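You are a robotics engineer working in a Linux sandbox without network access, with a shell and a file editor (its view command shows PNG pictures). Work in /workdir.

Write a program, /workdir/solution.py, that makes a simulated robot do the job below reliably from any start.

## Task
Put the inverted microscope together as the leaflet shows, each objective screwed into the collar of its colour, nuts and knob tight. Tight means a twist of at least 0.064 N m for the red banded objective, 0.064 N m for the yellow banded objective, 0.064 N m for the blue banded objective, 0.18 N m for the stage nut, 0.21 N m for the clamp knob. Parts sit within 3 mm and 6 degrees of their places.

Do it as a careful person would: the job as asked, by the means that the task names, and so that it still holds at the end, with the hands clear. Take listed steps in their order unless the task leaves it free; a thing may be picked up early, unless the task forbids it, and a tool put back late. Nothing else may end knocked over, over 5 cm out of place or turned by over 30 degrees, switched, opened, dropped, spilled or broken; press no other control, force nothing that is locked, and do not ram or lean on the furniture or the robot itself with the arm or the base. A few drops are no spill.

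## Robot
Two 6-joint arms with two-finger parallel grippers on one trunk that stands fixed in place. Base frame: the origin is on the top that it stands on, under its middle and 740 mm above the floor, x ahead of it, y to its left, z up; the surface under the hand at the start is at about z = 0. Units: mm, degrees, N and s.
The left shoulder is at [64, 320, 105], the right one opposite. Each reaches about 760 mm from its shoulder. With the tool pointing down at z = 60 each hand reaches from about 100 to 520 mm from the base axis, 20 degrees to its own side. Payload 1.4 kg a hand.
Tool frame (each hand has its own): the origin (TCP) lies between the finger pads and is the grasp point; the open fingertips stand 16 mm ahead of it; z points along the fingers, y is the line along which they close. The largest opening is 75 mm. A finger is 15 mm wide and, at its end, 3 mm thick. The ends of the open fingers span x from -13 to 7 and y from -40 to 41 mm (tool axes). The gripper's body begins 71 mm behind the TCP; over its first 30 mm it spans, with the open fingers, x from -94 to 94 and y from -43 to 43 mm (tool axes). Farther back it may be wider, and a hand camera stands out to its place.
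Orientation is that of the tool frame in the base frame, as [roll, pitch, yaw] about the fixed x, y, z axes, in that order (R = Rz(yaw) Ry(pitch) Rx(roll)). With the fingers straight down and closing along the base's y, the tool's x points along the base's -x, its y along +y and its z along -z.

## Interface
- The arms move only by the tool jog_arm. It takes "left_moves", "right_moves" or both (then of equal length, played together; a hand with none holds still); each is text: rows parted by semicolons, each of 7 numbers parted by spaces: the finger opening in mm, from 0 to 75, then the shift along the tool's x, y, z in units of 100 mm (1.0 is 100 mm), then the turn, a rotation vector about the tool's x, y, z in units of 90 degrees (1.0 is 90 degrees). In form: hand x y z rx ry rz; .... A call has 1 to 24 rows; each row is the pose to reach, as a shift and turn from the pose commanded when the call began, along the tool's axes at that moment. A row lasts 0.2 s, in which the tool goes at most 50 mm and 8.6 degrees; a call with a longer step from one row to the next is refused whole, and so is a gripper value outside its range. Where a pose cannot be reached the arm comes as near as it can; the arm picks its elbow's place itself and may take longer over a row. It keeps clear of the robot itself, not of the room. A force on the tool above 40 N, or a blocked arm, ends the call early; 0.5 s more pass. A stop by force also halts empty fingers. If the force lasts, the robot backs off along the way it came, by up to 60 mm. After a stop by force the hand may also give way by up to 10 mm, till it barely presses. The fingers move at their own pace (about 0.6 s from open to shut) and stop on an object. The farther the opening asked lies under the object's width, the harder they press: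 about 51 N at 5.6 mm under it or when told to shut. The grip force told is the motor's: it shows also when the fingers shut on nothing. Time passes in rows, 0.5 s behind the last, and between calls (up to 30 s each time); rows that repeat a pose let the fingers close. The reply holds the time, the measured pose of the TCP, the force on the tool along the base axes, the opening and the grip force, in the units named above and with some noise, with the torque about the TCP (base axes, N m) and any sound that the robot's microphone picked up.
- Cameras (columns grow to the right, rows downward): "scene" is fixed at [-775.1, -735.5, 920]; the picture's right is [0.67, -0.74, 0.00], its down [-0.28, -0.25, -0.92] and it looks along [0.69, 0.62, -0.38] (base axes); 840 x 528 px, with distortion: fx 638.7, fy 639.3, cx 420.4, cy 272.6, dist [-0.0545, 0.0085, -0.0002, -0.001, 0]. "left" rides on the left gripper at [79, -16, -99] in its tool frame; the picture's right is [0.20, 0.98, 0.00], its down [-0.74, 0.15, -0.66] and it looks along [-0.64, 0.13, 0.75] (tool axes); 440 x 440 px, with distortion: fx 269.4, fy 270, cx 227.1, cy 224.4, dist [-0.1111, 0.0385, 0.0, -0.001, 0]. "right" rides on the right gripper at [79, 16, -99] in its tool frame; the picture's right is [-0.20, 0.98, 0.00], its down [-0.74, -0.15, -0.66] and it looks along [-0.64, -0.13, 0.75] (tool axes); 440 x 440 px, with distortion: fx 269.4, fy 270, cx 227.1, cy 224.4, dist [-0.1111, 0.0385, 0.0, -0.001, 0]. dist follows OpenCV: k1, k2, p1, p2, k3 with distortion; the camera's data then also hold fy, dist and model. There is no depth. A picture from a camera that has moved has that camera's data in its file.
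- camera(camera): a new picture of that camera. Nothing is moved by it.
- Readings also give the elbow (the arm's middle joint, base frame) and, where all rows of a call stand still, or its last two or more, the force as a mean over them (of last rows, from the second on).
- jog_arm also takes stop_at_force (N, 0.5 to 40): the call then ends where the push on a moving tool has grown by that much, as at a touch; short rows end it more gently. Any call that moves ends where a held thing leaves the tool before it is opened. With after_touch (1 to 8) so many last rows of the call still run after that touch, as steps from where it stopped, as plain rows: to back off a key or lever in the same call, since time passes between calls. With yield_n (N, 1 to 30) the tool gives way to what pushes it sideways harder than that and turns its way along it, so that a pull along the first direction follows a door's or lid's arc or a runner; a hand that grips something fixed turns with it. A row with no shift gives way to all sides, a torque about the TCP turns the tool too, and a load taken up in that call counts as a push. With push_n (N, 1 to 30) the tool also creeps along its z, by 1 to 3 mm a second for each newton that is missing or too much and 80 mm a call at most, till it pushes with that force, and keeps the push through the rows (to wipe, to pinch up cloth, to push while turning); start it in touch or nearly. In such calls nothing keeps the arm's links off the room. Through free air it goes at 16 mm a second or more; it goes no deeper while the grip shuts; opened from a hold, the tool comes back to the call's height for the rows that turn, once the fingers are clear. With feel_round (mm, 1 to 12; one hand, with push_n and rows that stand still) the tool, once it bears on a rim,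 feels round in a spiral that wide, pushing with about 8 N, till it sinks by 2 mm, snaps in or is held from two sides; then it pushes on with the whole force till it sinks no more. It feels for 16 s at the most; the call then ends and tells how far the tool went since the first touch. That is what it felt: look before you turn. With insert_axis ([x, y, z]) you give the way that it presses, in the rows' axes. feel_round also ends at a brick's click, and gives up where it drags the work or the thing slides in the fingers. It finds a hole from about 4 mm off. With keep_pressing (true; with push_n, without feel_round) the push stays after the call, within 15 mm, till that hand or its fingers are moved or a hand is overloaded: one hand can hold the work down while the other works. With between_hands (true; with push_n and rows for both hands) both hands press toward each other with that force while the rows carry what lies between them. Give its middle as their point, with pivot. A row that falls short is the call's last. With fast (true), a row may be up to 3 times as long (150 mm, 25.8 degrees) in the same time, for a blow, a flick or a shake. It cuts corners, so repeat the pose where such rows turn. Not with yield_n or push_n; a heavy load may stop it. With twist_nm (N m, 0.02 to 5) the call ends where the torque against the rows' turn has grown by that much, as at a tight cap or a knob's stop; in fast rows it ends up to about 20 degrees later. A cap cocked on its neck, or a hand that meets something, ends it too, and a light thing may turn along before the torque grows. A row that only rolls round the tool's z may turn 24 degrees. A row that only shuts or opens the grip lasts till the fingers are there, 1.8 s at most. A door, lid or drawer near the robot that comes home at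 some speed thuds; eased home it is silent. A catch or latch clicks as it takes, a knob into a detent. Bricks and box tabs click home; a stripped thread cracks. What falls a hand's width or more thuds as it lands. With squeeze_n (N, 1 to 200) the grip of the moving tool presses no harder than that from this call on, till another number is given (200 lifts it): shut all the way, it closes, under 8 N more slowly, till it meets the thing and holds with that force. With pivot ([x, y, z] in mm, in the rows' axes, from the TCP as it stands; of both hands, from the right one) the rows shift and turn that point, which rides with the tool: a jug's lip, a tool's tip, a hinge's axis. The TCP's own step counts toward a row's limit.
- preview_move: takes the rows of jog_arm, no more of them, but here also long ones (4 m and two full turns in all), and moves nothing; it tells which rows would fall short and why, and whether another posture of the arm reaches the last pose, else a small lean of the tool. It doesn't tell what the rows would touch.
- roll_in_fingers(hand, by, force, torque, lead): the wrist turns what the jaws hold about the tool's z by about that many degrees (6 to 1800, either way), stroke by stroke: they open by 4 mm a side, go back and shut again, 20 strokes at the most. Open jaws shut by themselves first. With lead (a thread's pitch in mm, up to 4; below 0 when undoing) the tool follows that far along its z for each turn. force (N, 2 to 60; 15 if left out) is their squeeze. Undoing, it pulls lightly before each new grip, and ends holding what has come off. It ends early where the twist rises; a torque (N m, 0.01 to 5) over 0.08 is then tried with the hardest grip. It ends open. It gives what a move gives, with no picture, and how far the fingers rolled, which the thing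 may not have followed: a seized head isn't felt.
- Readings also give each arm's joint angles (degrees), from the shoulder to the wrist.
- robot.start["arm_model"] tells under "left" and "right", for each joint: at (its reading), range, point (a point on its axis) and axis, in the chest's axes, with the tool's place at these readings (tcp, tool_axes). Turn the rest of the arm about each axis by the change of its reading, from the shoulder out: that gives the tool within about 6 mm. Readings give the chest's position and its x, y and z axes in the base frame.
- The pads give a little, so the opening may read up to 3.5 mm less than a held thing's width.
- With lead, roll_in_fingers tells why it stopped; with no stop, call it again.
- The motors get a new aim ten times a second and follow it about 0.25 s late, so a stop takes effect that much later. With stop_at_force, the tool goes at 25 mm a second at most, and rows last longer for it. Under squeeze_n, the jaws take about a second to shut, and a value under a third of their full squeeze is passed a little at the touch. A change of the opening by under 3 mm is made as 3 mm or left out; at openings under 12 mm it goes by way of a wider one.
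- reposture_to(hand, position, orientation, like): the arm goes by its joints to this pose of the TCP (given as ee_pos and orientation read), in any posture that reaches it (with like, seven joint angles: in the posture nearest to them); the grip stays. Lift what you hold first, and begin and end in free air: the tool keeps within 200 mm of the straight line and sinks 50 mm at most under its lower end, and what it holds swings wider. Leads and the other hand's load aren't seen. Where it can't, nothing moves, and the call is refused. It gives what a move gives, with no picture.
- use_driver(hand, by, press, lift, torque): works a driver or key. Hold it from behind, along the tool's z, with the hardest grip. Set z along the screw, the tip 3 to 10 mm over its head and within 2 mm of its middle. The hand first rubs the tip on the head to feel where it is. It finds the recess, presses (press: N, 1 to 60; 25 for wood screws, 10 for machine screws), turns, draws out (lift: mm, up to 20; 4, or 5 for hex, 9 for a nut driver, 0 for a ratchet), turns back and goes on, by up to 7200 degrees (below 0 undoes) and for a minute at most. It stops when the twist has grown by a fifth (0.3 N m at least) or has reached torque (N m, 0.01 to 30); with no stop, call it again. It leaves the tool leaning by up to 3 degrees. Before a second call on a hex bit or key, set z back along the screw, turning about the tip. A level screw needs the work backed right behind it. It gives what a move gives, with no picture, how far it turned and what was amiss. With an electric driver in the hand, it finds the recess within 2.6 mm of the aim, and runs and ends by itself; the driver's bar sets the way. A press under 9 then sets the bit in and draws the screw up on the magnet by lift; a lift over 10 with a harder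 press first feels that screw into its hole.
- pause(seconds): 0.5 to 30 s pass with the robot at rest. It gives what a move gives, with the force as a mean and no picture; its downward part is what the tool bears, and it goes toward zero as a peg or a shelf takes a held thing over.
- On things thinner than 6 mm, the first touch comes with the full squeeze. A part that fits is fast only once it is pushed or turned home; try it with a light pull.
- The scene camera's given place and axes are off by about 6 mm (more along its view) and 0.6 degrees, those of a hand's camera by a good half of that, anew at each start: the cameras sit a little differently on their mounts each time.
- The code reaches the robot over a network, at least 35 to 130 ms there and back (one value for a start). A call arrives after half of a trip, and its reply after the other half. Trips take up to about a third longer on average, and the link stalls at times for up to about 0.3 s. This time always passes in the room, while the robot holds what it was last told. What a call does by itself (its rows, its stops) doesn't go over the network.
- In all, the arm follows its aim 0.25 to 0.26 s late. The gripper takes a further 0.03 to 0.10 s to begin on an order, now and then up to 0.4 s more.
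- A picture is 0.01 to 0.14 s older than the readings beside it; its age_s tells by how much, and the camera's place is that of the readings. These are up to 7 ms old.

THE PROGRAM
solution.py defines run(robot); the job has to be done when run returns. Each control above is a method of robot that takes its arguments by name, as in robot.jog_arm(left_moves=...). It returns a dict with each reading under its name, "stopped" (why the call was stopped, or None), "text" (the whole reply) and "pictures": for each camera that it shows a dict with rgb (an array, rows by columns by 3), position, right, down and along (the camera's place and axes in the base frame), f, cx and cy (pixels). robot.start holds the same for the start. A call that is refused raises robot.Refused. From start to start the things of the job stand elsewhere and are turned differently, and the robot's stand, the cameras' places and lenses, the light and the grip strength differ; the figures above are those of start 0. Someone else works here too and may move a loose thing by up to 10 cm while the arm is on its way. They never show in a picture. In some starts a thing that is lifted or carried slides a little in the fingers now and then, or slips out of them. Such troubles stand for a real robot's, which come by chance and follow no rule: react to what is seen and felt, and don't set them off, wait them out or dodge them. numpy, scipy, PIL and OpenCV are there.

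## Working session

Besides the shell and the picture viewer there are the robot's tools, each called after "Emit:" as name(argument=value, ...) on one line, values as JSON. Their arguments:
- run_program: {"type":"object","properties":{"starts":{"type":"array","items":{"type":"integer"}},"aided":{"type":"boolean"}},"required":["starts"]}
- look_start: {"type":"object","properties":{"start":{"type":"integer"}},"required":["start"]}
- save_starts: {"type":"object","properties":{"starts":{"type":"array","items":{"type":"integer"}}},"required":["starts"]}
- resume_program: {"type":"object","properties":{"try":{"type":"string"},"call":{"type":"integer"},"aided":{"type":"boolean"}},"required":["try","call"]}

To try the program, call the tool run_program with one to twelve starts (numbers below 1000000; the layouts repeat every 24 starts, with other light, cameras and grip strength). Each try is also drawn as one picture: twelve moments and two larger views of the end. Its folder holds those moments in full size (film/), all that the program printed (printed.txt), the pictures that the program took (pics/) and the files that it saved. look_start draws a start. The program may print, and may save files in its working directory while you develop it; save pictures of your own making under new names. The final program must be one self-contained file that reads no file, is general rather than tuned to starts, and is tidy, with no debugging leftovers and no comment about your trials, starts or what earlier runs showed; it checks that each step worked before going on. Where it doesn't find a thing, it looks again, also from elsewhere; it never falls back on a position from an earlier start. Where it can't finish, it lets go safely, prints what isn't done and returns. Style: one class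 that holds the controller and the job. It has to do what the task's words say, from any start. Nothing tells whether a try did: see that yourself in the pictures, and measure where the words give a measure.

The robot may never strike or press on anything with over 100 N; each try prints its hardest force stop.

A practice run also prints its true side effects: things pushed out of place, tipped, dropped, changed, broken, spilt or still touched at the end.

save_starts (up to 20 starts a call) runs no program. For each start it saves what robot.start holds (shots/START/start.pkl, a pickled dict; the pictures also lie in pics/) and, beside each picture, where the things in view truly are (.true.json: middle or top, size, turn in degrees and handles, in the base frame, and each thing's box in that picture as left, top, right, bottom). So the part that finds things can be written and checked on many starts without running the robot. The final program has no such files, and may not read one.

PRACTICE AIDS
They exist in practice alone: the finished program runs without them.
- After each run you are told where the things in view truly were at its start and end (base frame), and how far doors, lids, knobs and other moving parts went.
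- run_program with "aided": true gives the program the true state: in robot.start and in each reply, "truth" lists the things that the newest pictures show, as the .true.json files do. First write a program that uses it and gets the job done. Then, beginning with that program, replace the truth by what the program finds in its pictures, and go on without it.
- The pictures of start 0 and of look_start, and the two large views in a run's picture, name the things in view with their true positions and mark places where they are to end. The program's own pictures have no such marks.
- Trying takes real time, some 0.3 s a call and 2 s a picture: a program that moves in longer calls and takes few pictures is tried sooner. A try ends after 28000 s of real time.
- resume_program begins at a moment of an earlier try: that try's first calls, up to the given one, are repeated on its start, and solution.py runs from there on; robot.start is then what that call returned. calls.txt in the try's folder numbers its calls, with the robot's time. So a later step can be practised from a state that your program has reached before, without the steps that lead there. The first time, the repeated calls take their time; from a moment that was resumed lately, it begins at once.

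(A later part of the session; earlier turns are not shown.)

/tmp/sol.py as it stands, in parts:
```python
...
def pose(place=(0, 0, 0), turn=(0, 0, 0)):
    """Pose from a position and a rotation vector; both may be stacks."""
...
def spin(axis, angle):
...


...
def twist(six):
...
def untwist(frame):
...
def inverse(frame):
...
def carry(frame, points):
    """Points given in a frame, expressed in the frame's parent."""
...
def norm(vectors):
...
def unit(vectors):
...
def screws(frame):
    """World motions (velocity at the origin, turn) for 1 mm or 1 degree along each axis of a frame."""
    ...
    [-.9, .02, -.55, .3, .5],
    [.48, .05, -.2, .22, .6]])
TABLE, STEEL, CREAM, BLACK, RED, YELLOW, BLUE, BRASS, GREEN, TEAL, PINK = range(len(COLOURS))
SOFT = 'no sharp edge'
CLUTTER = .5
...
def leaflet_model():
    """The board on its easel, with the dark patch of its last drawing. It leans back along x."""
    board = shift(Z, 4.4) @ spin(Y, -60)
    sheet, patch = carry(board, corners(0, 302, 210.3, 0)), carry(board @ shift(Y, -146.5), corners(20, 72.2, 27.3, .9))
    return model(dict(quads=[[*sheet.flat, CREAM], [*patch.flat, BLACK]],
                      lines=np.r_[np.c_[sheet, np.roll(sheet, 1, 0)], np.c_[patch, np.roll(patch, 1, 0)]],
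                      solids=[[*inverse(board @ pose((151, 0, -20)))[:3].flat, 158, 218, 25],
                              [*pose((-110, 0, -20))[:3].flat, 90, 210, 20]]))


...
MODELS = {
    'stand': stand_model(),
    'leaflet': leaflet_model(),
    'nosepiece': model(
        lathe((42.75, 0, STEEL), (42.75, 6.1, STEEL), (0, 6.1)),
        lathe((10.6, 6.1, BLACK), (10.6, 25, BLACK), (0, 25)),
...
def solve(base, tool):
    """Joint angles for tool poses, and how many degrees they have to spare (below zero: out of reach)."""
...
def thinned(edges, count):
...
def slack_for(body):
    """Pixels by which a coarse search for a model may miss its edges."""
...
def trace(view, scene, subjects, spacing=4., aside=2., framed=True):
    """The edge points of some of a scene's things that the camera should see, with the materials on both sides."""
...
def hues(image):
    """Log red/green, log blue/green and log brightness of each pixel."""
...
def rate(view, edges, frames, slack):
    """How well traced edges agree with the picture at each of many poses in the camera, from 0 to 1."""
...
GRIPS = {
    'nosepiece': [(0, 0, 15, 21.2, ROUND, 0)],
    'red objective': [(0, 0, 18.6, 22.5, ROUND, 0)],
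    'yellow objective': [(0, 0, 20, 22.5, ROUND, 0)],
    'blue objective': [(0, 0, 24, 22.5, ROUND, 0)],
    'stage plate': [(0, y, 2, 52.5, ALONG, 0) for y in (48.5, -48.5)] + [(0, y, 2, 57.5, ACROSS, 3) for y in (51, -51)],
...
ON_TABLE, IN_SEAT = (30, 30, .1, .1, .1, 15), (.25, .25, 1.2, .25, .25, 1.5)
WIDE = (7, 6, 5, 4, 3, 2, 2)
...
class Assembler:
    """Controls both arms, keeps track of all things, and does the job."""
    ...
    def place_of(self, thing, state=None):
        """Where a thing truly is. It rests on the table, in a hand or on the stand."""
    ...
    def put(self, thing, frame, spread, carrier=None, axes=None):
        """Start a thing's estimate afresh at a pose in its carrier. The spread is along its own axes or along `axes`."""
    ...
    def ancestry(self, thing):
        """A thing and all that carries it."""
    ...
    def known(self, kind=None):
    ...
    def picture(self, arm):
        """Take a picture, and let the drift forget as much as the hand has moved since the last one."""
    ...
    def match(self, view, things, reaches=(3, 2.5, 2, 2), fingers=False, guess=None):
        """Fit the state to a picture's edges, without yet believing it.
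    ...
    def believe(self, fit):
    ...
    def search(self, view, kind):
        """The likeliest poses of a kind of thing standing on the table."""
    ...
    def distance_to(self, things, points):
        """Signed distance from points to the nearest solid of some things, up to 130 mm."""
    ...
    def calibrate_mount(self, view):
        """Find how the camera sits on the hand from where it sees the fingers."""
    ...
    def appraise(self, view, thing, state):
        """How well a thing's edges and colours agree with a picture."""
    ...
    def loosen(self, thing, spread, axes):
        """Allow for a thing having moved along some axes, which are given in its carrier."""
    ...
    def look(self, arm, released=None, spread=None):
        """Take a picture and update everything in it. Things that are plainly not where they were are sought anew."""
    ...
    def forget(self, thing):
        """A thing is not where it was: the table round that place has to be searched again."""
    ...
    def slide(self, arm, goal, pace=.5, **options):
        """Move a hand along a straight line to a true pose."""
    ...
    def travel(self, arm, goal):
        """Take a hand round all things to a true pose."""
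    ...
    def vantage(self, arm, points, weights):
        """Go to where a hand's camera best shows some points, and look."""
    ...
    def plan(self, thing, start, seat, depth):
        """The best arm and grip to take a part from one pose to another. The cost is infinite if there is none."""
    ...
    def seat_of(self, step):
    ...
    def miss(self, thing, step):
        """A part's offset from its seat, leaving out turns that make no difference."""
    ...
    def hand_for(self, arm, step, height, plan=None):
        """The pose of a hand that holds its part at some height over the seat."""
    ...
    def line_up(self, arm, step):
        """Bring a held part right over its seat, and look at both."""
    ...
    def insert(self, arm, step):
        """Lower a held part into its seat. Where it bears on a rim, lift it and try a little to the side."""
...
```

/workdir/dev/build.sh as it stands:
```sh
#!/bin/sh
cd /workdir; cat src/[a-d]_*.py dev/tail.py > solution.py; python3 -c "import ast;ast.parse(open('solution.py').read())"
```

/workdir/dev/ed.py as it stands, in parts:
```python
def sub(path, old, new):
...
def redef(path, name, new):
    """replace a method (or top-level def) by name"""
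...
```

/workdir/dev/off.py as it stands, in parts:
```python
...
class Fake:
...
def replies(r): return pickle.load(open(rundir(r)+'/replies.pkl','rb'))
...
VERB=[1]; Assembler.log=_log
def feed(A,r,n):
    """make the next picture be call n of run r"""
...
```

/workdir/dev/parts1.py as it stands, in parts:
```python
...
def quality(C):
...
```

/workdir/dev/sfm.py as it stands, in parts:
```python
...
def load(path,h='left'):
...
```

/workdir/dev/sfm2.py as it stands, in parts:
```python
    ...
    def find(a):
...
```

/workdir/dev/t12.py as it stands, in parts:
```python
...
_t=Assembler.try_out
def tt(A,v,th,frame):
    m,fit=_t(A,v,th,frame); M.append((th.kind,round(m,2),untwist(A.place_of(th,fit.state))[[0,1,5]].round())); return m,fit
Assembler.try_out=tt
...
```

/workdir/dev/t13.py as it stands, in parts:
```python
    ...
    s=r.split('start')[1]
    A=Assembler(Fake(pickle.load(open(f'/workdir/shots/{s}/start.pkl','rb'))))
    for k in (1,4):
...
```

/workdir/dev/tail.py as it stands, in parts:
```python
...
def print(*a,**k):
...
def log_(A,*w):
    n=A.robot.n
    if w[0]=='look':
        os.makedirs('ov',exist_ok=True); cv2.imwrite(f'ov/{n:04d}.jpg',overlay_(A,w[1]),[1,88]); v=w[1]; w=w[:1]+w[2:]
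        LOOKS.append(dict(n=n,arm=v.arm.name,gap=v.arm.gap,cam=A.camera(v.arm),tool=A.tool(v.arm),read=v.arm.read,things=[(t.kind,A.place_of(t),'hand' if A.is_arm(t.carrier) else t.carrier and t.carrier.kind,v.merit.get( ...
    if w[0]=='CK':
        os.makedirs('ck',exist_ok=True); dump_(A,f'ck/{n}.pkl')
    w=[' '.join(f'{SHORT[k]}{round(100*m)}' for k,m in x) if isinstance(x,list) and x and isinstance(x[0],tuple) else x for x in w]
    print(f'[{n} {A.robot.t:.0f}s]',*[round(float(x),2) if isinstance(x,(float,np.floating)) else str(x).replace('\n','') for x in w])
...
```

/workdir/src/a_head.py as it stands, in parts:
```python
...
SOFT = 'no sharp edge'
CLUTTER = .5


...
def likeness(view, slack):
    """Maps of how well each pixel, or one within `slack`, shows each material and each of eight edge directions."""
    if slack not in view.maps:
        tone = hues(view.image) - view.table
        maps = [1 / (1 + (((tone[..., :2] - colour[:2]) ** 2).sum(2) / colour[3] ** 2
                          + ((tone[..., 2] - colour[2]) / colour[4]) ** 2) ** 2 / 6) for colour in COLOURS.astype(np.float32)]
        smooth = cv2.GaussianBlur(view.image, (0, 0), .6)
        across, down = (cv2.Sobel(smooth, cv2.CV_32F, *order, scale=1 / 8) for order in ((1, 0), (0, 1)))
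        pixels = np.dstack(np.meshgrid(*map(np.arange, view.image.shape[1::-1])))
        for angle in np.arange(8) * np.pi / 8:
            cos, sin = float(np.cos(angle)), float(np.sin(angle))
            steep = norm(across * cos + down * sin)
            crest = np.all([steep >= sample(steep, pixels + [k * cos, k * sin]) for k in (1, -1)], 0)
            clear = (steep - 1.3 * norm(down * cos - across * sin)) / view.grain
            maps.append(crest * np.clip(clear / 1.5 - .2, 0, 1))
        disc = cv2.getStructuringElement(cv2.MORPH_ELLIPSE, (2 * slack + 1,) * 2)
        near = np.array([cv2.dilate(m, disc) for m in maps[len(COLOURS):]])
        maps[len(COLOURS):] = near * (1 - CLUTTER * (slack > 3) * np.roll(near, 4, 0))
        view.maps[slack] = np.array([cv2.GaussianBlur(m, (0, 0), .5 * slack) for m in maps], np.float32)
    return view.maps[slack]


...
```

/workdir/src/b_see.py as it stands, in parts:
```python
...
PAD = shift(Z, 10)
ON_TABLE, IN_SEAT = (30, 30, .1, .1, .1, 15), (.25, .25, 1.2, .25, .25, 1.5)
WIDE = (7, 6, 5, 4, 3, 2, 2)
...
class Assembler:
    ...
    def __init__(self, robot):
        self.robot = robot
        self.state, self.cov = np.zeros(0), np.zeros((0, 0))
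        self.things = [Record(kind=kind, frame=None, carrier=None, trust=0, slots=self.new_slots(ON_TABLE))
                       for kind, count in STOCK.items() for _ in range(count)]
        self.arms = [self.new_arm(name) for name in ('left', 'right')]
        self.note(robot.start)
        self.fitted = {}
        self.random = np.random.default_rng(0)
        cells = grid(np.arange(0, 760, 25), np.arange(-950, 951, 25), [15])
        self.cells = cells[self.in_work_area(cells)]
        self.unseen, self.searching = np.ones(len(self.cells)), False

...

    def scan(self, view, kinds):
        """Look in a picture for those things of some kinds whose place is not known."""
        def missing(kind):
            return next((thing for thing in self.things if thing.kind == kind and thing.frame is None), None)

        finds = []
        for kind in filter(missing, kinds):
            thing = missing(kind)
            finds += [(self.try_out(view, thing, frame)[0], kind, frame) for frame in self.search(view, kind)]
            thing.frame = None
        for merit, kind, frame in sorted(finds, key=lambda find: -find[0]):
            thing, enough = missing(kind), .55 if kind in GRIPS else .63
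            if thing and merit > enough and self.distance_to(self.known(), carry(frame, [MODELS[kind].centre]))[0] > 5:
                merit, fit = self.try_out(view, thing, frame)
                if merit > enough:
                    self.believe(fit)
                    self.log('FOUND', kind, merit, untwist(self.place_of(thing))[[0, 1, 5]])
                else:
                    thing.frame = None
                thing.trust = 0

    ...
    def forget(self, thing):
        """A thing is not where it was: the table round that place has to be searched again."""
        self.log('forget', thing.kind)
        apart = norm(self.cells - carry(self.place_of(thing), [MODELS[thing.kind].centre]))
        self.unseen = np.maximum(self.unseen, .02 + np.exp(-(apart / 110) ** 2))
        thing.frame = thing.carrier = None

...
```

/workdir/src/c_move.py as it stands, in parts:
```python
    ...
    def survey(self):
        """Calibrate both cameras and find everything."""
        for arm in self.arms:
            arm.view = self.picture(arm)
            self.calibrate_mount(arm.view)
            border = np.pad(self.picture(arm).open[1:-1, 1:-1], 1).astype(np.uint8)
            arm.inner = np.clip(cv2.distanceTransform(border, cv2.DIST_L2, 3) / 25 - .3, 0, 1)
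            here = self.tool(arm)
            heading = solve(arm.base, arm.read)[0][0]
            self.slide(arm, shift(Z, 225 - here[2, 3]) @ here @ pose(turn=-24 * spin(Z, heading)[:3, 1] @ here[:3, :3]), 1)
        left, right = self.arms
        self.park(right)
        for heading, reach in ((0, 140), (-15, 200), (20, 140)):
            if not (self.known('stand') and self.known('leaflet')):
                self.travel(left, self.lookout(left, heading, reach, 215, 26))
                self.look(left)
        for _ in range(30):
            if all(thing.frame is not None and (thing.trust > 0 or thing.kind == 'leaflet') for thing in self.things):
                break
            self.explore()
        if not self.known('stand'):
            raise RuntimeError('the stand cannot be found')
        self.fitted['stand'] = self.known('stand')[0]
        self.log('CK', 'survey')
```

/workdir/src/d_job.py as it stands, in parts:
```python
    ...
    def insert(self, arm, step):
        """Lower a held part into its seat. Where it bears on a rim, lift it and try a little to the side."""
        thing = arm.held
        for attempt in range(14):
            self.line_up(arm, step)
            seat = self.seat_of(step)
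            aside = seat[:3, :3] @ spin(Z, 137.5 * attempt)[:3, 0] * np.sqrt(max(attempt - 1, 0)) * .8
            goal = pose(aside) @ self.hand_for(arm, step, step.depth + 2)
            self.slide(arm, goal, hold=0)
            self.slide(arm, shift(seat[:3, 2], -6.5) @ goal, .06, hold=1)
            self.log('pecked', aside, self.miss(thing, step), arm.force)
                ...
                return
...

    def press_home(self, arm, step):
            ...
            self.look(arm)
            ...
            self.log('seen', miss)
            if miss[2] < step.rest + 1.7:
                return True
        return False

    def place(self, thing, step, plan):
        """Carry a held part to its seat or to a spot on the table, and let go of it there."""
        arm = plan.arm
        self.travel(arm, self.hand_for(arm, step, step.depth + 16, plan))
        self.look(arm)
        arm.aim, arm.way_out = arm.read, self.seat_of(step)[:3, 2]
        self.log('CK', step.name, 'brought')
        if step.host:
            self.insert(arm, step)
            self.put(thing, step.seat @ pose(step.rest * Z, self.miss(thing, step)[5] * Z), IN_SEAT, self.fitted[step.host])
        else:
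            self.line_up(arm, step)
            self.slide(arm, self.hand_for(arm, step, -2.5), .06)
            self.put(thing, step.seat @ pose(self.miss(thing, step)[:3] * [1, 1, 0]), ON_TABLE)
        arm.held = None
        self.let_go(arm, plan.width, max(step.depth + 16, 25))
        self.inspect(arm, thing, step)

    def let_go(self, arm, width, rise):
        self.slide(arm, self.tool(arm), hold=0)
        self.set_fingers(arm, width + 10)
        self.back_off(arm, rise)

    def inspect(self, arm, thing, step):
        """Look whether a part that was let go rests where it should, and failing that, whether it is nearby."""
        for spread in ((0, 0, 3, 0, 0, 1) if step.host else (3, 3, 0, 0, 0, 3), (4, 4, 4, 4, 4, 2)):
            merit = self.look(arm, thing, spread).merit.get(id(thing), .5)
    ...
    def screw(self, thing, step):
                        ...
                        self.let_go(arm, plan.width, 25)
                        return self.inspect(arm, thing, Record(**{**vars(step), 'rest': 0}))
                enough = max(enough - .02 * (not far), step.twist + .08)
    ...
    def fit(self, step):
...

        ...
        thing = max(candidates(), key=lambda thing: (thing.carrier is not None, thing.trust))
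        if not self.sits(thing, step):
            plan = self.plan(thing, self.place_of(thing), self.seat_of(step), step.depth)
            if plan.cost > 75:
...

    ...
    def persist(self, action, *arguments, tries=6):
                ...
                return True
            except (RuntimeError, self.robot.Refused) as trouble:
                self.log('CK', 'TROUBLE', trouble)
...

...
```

View /workdir/v/a.png

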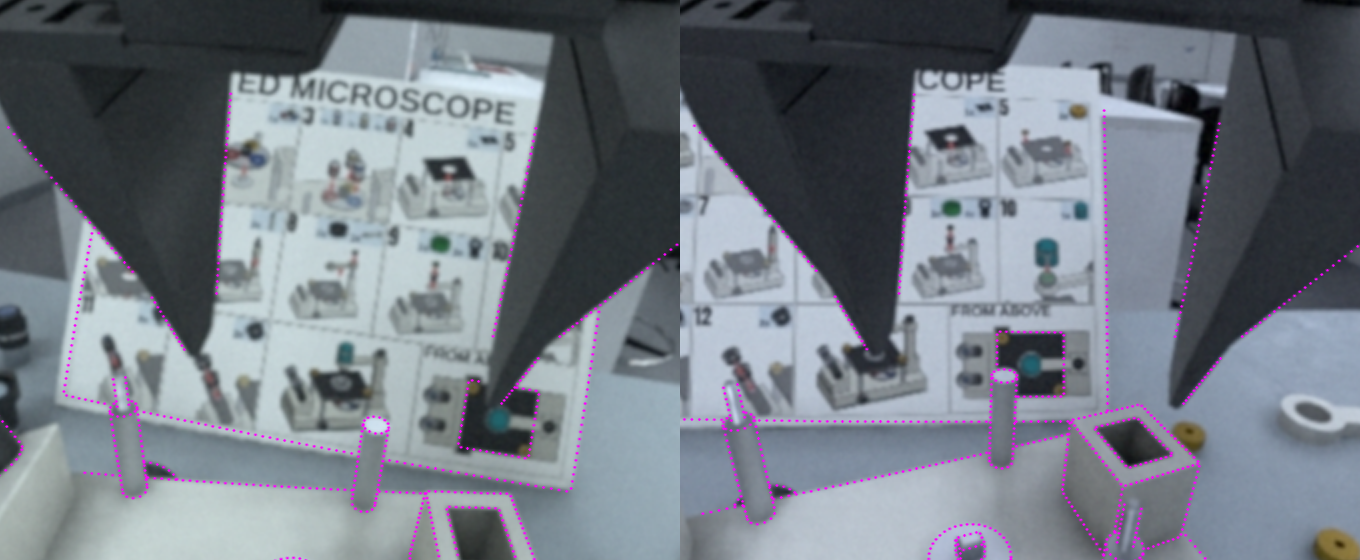

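```bash
cd /workdir/dev && python3 - <<'E'
from ed import *
sub('a','''    [.48, .05, -.2, .22, .6]])
TABLE, STEEL, CREAM, BLACK, RED, YELLOW, BLUE, BRASS, GREEN, TEAL, PINK = range''','''    [.48, .05, -.2, .22, .6],
    [.04, -.05, .35, .05, .4]])
TABLE, STEEL, CREAM, BLACK, RED, YELLOW, BLUE, BRASS, GREEN, TEAL, PINK, PAPER = range''')
sub('a','quads=[[*sheet.flat, CREAM]','quads=[[*sheet.flat, PAPER]')
E
python3 t12.py 5 025_start1 025_start2; python3 - <<'E'
import sys; sys.path.insert(0,'/workdir/dev')
from off import *
VERB[0]=0
for r,n in (('025_start1',15),('025_start1',11),('025_start2',11),('025_start2',9)):
    A=Assembler(Fake(pickle.load(open(f'/workdir/shots/{r[9:]}/start.pkl','rb'))))
    arm=feed(A,r,n); v=A.picture(arm); h=hues(v.image)-v.table
    reg=h[230:330,190:260].reshape(-1,3); b=reg[reg[:,2]>np.percentile(reg[:,2],60)]; print(np.median(b,0))
E
```

```text
025_start1 9: stand YES [340. 297. -79.] [0.77, 0.4, 0.31, 0.28] leaflet YES [498. 302.   3.] [0.91, 0.49, 0.48, 0.41] 5.1
025_start1 11: stand no  [343. 298. 101.] [0.41, 0.32, 0.32, 0.26] leaflet YES [499. 297.   2.] [0.75, 0.75, 0.49, 0.43] 4.6
025_start1 13: stand YES [340. 294. -79.] [0.74, 0.39, 0.32, 0.29] leaflet YES [500. 299.   3.] [0.88, 0.88, 0.74, 0.66] 4.8
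025_start1 15: stand YES [344. 298. -79.] [0.66, 0.28, 0.27, 0.25] leaflet YES [499. 301.   3.] [0.76, 0.51, 0.33, 0.26] 4.6
025_start1 17: stand YES [342. 299. -78.] [0.69, 0.3, 0.27, 0.24] leaflet no  [498. 304.   3.] [0.83, 0.53, 0.34, 0.28] 4.7
025_start2 9: stand YES [311. 293. -72.] [0.77, 0.29, 0.29, 0.28] leaflet YES [484. 363.   2.] [0.87, 0.57, 0.23, 0.22] 5.0
025_start2 11: stand YES [308. 288. -72.] [0.7, 0.33, 0.29, 0.28] leaflet no  [485. 370.   1.] [0.54, 0.52, 0.43, 0.33] 4.3
025_start2 13: stand YES [313. 295. -72.] [0.73, 0.27, 0.26, 0.26] leaflet YES [486. 368.   2.] [0.84, 0.75, 0.56, 0.48] 4.5
025_start2 15: stand no  [ 21. 846. -70.] [0.27, 0.26, 0.26, 0.23] leaflet no  [-39. 960.  82.] [0.27, 0.26, 0.18, 0.18] 3.5
025_start2 17: stand no  [ -57.  920. -161.] [0.26, 0.25, 0.22, 0.22] leaflet no  [ 28. 900. 117.] [0.27, 0.25, 0.23, 0.23] 3.6
[-0.   0.   0.3]
[0.   0.   0.34]
[0.   0.   0.35]
[ 0.02 -0.04  0.46]
```

```bash
cd /workdir/dev && python3 - <<'E'
from ed import *
redef('b','try_out','''
    def home_in(self, view, thing, frame):
        """Refine a rough pose on the table by random trials, allowing for the camera's errors. Gives a pose in the camera."""
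        body, camera = MODELS[thing.kind], self.camera(view.arm)
        self.put(thing, frame, ON_TABLE)
        seen, slack = inverse(camera) @ frame, slack_for(body)
        centre = carry(seen, [body.centre])[0]
        about = pose(centre, unit(np.cross(Z, centre)) * np.degrees(np.arccos(unit(centre)[2])))
        motions, aside = self.motions(self.state), 1.2 * slack * norm(centre) / view.lens[0, 0]
        slope = np.linalg.solve(screws(camera @ about), motions[id(thing)] - motions[view.arm.name])
        information = np.linalg.inv(slope @ self.cov @ slope.T) + np.diag(np.array([aside, aside, 99, 5, 5, 5]) ** -2.)
        root, count = np.linalg.cholesky(np.linalg.inv(information)), 40 * slack ** 2
        edges, draws = thinned(trace(view, [(body, seen)], [0], 4, 3, False), 130), np.zeros((1, 6))
        for stage in range(4):
            draws = self.random.choice(draws, count) + self.random.normal(size=(count, 6)) @ root.T * .6 ** stage
            rating = rate(view, edges, about @ twist(draws) @ inverse(about) @ seen, max(slack - stage, 2))
            draws = draws[np.argsort(-rating)[:15]]
        return about @ twist(draws[0]) @ inverse(about) @ seen

    def try_out(self, view, thing, frame, seen):
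        """Fit a thing on the table from a rough pose and its pose in the camera, and tell how convincing it looks."""
        self.put(thing, frame, ON_TABLE)
        guess = seen @ inverse(frame) @ self.camera(view.arm)
        fit = self.match(view, [thing], (4, 3, 2, 2) if thing.kind in GRIPS else WIDE, guess=guess)
        return np.sqrt(self.appraise(view, thing, fit.state) * fit.quality.get(id(thing), 0)), fit
''')
redef('b','scan','''
    def scan(self, view, kinds):
        """Look in a picture for those things of some kinds whose place is not known."""
        def missing(kind):
            return next((thing for thing in self.things if thing.kind == kind and thing.frame is None), None)

        finds = []
        for kind in filter(missing, kinds):
            thing = missing(kind)
            for frame in self.search(view, kind):
                seen = self.home_in(view, thing, frame)
                finds.append((self.try_out(view, thing, frame, seen)[0], kind, frame, seen))
                thing.frame = None
        for merit, kind, frame, seen in sorted(finds, key=lambda find: -find[0]):
            thing, room = missing(kind), self.distance_to(self.known(), carry(frame, [MODELS[kind].centre]))[0]
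            if thing and room > 5 and merit > (.55 if kind in GRIPS else .63):
                self.believe(self.try_out(view, thing, frame, seen)[1])
                thing.trust = 0
                self.log('FOUND', kind, merit, untwist(self.place_of(thing))[[0, 1, 5]])
''')
sub('a',"\nCLUTTER = .5","")
sub('a',"1 - CLUTTER * (slack > 3)","1 - .5 * (slack > 3)")
sub('a','''    """Maps of how well each pixel, or one within `slack`, shows each material and each of eight edge directions."""''','''    """Maps of how well each pixel, or one within `slack`, shows each material and each of eight edge directions.

    With a wide slack, edges count less in clutter.
    """''')
sub('c','''        for heading, reach in ((0, 140), (-15, 200), (20, 140)):''','''        for heading, reach in ((0, 140), (20, 140), (-15, 200), (10, 180), (-30, 140), (40, 140), (-8, 130)):''')
sub('c','''        for _ in range(30):
            if all(thing.frame is not None and (thing.trust > 0 or thing.kind == 'leaflet') for thing in self.things):
                break''','''        for count in range(30):
            if all(thing.frame is not None and (thing.trust > 0 or thing.kind == 'leaflet' or count > 12) for thing in self.things):
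                break''')
sub('b',"ON_TABLE, IN_SEAT = (30, 30, .1, .1, .1, 15), (.25, .25, 1.2, .25, .25, 1.5)",
"ON_TABLE = (30, 30, .1, .1, .1, 15)\nLEAN = {'stand': .02, 'lamp pillar': .4, 'lamp arm': .7}")
sub('d','''            self.put(thing, step.seat @ pose(step.rest * Z, self.miss(thing, step)[5] * Z), IN_SEAT, self.fitted[step.host])
''','''            seated, lean = step.seat @ pose(step.rest * Z, self.miss(thing, step)[5] * Z), LEAN.get(thing.kind, .25)
            self.put(thing, seated, (.25, .25, 1.2, lean, lean, 1.5), self.fitted[step.host])
            self.unsettle(thing.carrier)
''')
sub('d','''    def let_go(self''','''    def unsettle(self, host):
        """Allow for a host and all that carries it having shifted under a load."""
        for link in self.ancestry(host):
            lean = LEAN.get(link.kind, .1) / 2
            self.loosen(link, (.15, .15, .3 * (link.carrier is not None), lean, lean, .1 + lean), link.frame)

    def let_go(self''')
sub('d','''            aside = seat[:3, :3] @ spin(Z, 137.5 * attempt)[:3, 0] * np.sqrt(max(attempt - 1, 0)) * .8
''','''            depthwise = unit(np.cross(np.cross(seat[:3, 2], (self.place_of(thing) - self.camera(arm))[:3, 3]), seat[:3, 2]))
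            aside = seat[:3, :3] @ spin(Z, 137.5 * attempt)[:3, 0] * np.sqrt(max(attempt - 1, 0)) * .7
            aside += .6 * depthwise * (aside @ depthwise)
''')
sub('d','''            if miss[2] < step.rest + 1.7:
                return True''','''            if miss[2] < step.rest + (1.7 if force < 28 else np.clip((step.depth - step.rest) / 2, 1.7, 3)):
                return True''')
sub('d',"Record(**{**vars(step), 'rest': 0}))","Record(**{**vars(step), 'rest': .8}))")
E
python3 t12.py 4 025_start1 025_start2 | cut -c1-150; grep -n "IN_SEAT" ../src/*
```

```text
Traceback (most recent call last):
  File "/workdir/dev/t12.py", line 21, in <module>
    M=[]; A.scan(v,[kind]); got=A.known(kind); M=sorted(M[:len(M)-len(got)],key=lambda x:-x[1])
          ~~~~~~^^^^^^^^^^
  File "/tmp/sol.py", line 938, in scan
    finds.append((self.try_out(view, thing, frame, seen)[0], kind, frame, seen))
                  ~~~~~~~~~~~~^^^^^^^^^^^^^^^^^^^^^^^^^^
TypeError: tt() takes 4 positional arguments but 5 were given
```

```bash
cd /workdir/dev && sed -i 's/def tt(A,v,th,frame):/def tt(A,v,th,*a):/; s/_t(A,v,th,frame)/_t(A,v,th,*a)/' t12.py && python3 - <<'E'
from ed import *
redef('d','place','''
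    def place(self, thing, step, plan):
        """Carry a held part to its seat or to a spot on the table, and let go of it there."""
        arm = plan.arm
        self.travel(arm, self.hand_for(arm, step, step.depth + 16, plan))
        self.look(arm)
        arm.aim, arm.way_out = arm.read, self.seat_of(step)[:3, 2]
        self.log('CK', step.name, 'brought')
        if step.host:
            self.insert(arm, step)
        else:
            self.line_up(arm, step)
            self.slide(arm, self.hand_for(arm, step, -2.5), .06)
        self.settle(thing, step, step.rest, self.miss(thing, step)[5])
        arm.held = None
        self.let_go(arm, plan.width, max(step.depth + 16, 25))
        self.inspect(arm, thing, step, step.rest)

    def settle(self, thing, step, height, turn=0):
        """Take a part to rest in its seat, and allow for all under it having shifted."""
        seated, lean = step.seat @ pose(height * Z, turn * Z), LEAN.get(thing.kind, .25)
        self.put(thing, seated, (.25, .25, 1.2, lean, lean, 1.5) if step.host else ON_TABLE, self.fitted.get(step.host))
        for link in self.ancestry(thing.carrier):
            lean = LEAN.get(link.kind, .1) / 2
            self.loosen(link, (.15, .15, .3 * (link.carrier is not None), lean, lean, .1 + lean), link.frame)
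''')
redef('d','unsettle','')
redef('d','inspect','''
    def inspect(self, arm, thing, step, height):
        """Look whether a part that was let go rests in its seat or nearby; in doubt, look from elsewhere too."""
        top = carry(self.seat_of(step), [MODELS[thing.kind].centre * [1, 1, 2]])
        for attempt in range(3):
            if attempt:
                self.vantage(arm, top, [1])
                self.settle(thing, step, height)
            for spread in ((0, 0, 3, 0, 0, 1) if step.host else (3, 3, 0, 0, 0, 3), (4, 4, 4, 4, 4, 2)):
                merit = self.look(arm, thing, spread).merit.get(id(thing), .4)
                if merit > .45 or thing.frame is None:
                    break
            self.log('inspected', thing.frame is not None and self.miss(thing, step), merit)
            if merit > .45 and (not step.host or self.sits(thing, step, height)):
                return
        if merit < .3:
            self.forget(thing)
            raise RuntimeError(f'the {step.name} has left its seat')
        if step.host and not self.sits(thing, step, height):
            raise RuntimeError(f'the {step.name} does not sit well')
''')
redef('d','sits','''
    def sits(self, thing, step, height):
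        miss = self.miss(thing, step)
        return norm(miss[:2]) < 2.5 and miss[2] < max(height + 2.2, 2.8 * bool(step.twist)) and norm(miss[3:]) < 5.5
''')
sub('d',"""                        return self.inspect(arm, thing, Record(**{**vars(step), 'rest': .8}))""","""                        thing.tight = True
                        return self.inspect(arm, thing, step, 0)""")
sub('d',"        if not self.sits(thing, step):\n            plan","        if not (thing.tight or self.sits(thing, step, step.rest)):\n            plan")
sub('b',"carrier=None, trust=0,","carrier=None, trust=0, tight=False,")
sub('d',"except (RuntimeError, self.robot.Refused) as trouble:","except (RuntimeError, ValueError, self.robot.Refused) as trouble:")
sub('b','''        apart = norm(self.cells - carry(self.place_of(thing), [MODELS[thing.kind].centre]))
        self.unseen = np.maximum(self.unseen, .02 + np.exp(-(apart / 110) ** 2))
''','''        if thing.frame is not None:
            apart = norm((self.cells - carry(self.place_of(thing), [MODELS[thing.kind].centre]))[:, :2])
            self.unseen = np.maximum(self.unseen, .02 + np.exp(-(apart / 110) ** 2))
''')
E
sed -i "s/^    if w\[0\]=='CK':/    if w[:2]==('CK','TROUBLE') and isinstance(w[2],ValueError): print(traceback.format_exc()[-700:])\n    if w[0]=='CK':/" tail.py
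python3 t12.py 4 025_start1 025_start2 | cut -c1-150; grep -n "sits(\|inspect(" ../src/*
```

```text
025_start1 9: stand YES [340. 297. -79.] [0.78, 0.38, 0.32, 0.26] leaflet YES [498. 302.   3.] [0.91, 0.47, 0.45, 0.41] 4.1
025_start1 11: stand no  [343. 299. 101.] [0.41, 0.37, 0.28, 0.28] leaflet YES [499. 297.   2.] [0.75, 0.75, 0.52, 0.4] 3.7
025_start1 13: stand YES [340. 294. -79.] [0.74, 0.54, 0.39, 0.3] leaflet YES [500. 299.   3.] [0.88, 0.87, 0.7, 0.68] 5.0
025_start1 15: stand YES [344. 298. -79.] [0.67, 0.35, 0.27, 0.25] leaflet YES [499. 301.   3.] [0.76, 0.44, 0.26, 0.25] 4.8
025_start2 9: stand YES [311. 293. -72.] [0.77, 0.35, 0.29, 0.28] leaflet YES [484. 363.   2.] [0.87, 0.56, 0.23, 0.2] 5.6
025_start2 11: stand YES [308. 288. -72.] [0.7, 0.38, 0.32, 0.26] leaflet no  [485. 370.   1.] [0.54, 0.52, 0.41, 0.29] 4.6
025_start2 13: stand YES [313. 295. -72.] [0.73, 0.26, 0.25, 0.24] leaflet YES [486. 368.   2.] [0.84, 0.75, 0.44, 0.4] 3.9
025_start2 15: stand no  [ 30. 885. -72.] [0.34, 0.27, 0.27, 0.25] leaflet no  [-42. 959.  81.] [0.27, 0.25, 0.18, 0.17] 3.1
../src/d_job.py:182:        self.inspect(arm, thing, step, step.rest)
../src/d_job.py:197:    def inspect(self, arm, thing, step, height):
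../src/d_job.py:209:            if merit > .45 and (not step.host or self.sits(thing, step, height)):
../src/d_job.py:214:        if step.host and not self.sits(thing, step, height):
../src/d_job.py:217:    def sits(self, thing, step, height):
../src/d_job.py:260:                        return self.inspect(arm, thing, step, 0)
../src/d_job.py:300:        if not (thing.tight or self.sits(thing, step, step.rest)):
```

```bash
cd /workdir/dev && python3 - <<'E'
from ed import *
sub('d',"        if merit < .3:\n","        if merit < .3 and not thing.tight:\n")
E
cat > t15.py <<'E'
from off import *
import pickle
VERB[0]=0
def lg(A,*w):
    if w[0]=='FOUND': print(f' +{w[1]} {w[2]:.2f}',w[3].round()[:2],end='')
    if w[0]=='forget': print(f' -{w[1]}',end='')
Assembler.log=lg
for r in sys.argv[2:]:
    s=r.split('start')[1]
    A=Assembler(Fake(pickle.load(open(f'/workdir/shots/{s}/start.pkl','rb'))))
    cams=[x[0] for x in replies(r) if x[1]=='camera']
    for k in (0,2):
        arm=feed(A,r,cams[k]); arm.view=A.picture(arm); A.calibrate_mount(arm.view)
        border = np.pad(A.picture(arm).open[1:-1, 1:-1], 1).astype(np.uint8); arm.inner = np.clip(cv2.distanceTransform(border, cv2.DIST_L2, 3) / 25 - .3, 0, 1)
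    for n in cams[4:4+int(sys.argv[1])]:
        arm=feed(A,r,n); t=time.time(); print(n,end=':'); A.look(arm); print(f'  ({time.time()-t:.0f}s)')
        if all(t.frame is not None and (t.trust>0 or t.kind=='leaflet') for t in A.things): print('done'); break
E
python3 t15.py 14 025_start1 025_start2
```

```text
9: +stand 0.78 [340. 297.] +leaflet 0.91 [498. 302.] +lamp housing 0.79 [453. 596.] +stage nut 0.77 [422.  79.] +stage nut 0.73 [392.  34.] +dish ring 0.70 [336. 557.] +eyepiece 0.65 [542. 583.] +red objective 0.64 [256. 500.] +clamp knob 0.62 [570. 610.]  (10s)
11: +lamp pillar 0.70 [372. -68.] +lamp arm 0.65 [ 459. -139.]  (6s)
13: +condenser 0.78 [457. 519.] +eyepiece 0.70 [246. 590.] +eyecup 0.69 [316. 631.] +eyecup 0.64 [401. 726.]  (4s)
15:  (3s)
17:  (3s)
19: +stage plate 0.82 [229.  -2.] +light filter 0.75 [ 99. -83.] +culture dish 0.69 [ 321. -184.]  (3s)
21:  (1s)
23: +blue objective 0.75 [208. 697.] +nosepiece 0.73 [150. 530.] +yellow objective 0.67 [162. 632.]  (3s)
25:  (1s)
28:  (1s)
31:  (1s)
34:  (1s)
36:  (0s)
38:  (0s)
9: +stand 0.77 [311. 293.] +leaflet 0.87 [484. 363.] +condenser 0.73 [432. 550.] +stage nut 0.72 [346.  41.] +eyecup 0.71 [410. 617.] +eyepiece 0.68 [443. 710.] +lamp housing 0.66 [478. 636.]  (13s)
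11: +lamp arm 0.81 [ 442. -139.] +stage nut 0.75 [445.  89.] +light filter 0.67 [337. -36.]  (7s)
13: +clamp knob 0.77 [204. 682.] +nosepiece 0.70 [209. 551.] +yellow objective 0.67 [258. 704.] +red objective 0.64 [261. 664.] +dish ring 0.63 [309. 512.] +eyecup 0.62 [338. 687.] +eyepiece 0.61 [312. 611.]  (5s)
15: +blue objective 0.73 [123. 573.]  (4s)
17:  (4s)
19: +stage plate 0.82 [203.   4.] +lamp pillar 0.77 [ 373. -165.]  (4s)
21: +culture dish 0.62 [ 200. -151.]  (2s)
23:  (1s)
27:  (1s)
29:  (0s)
33:  (1s)
37:  (0s)
39:  (0s)
43:  (0s)
```

```bash
cd /workdir && dev/build.sh
```

```text
(no output)
```

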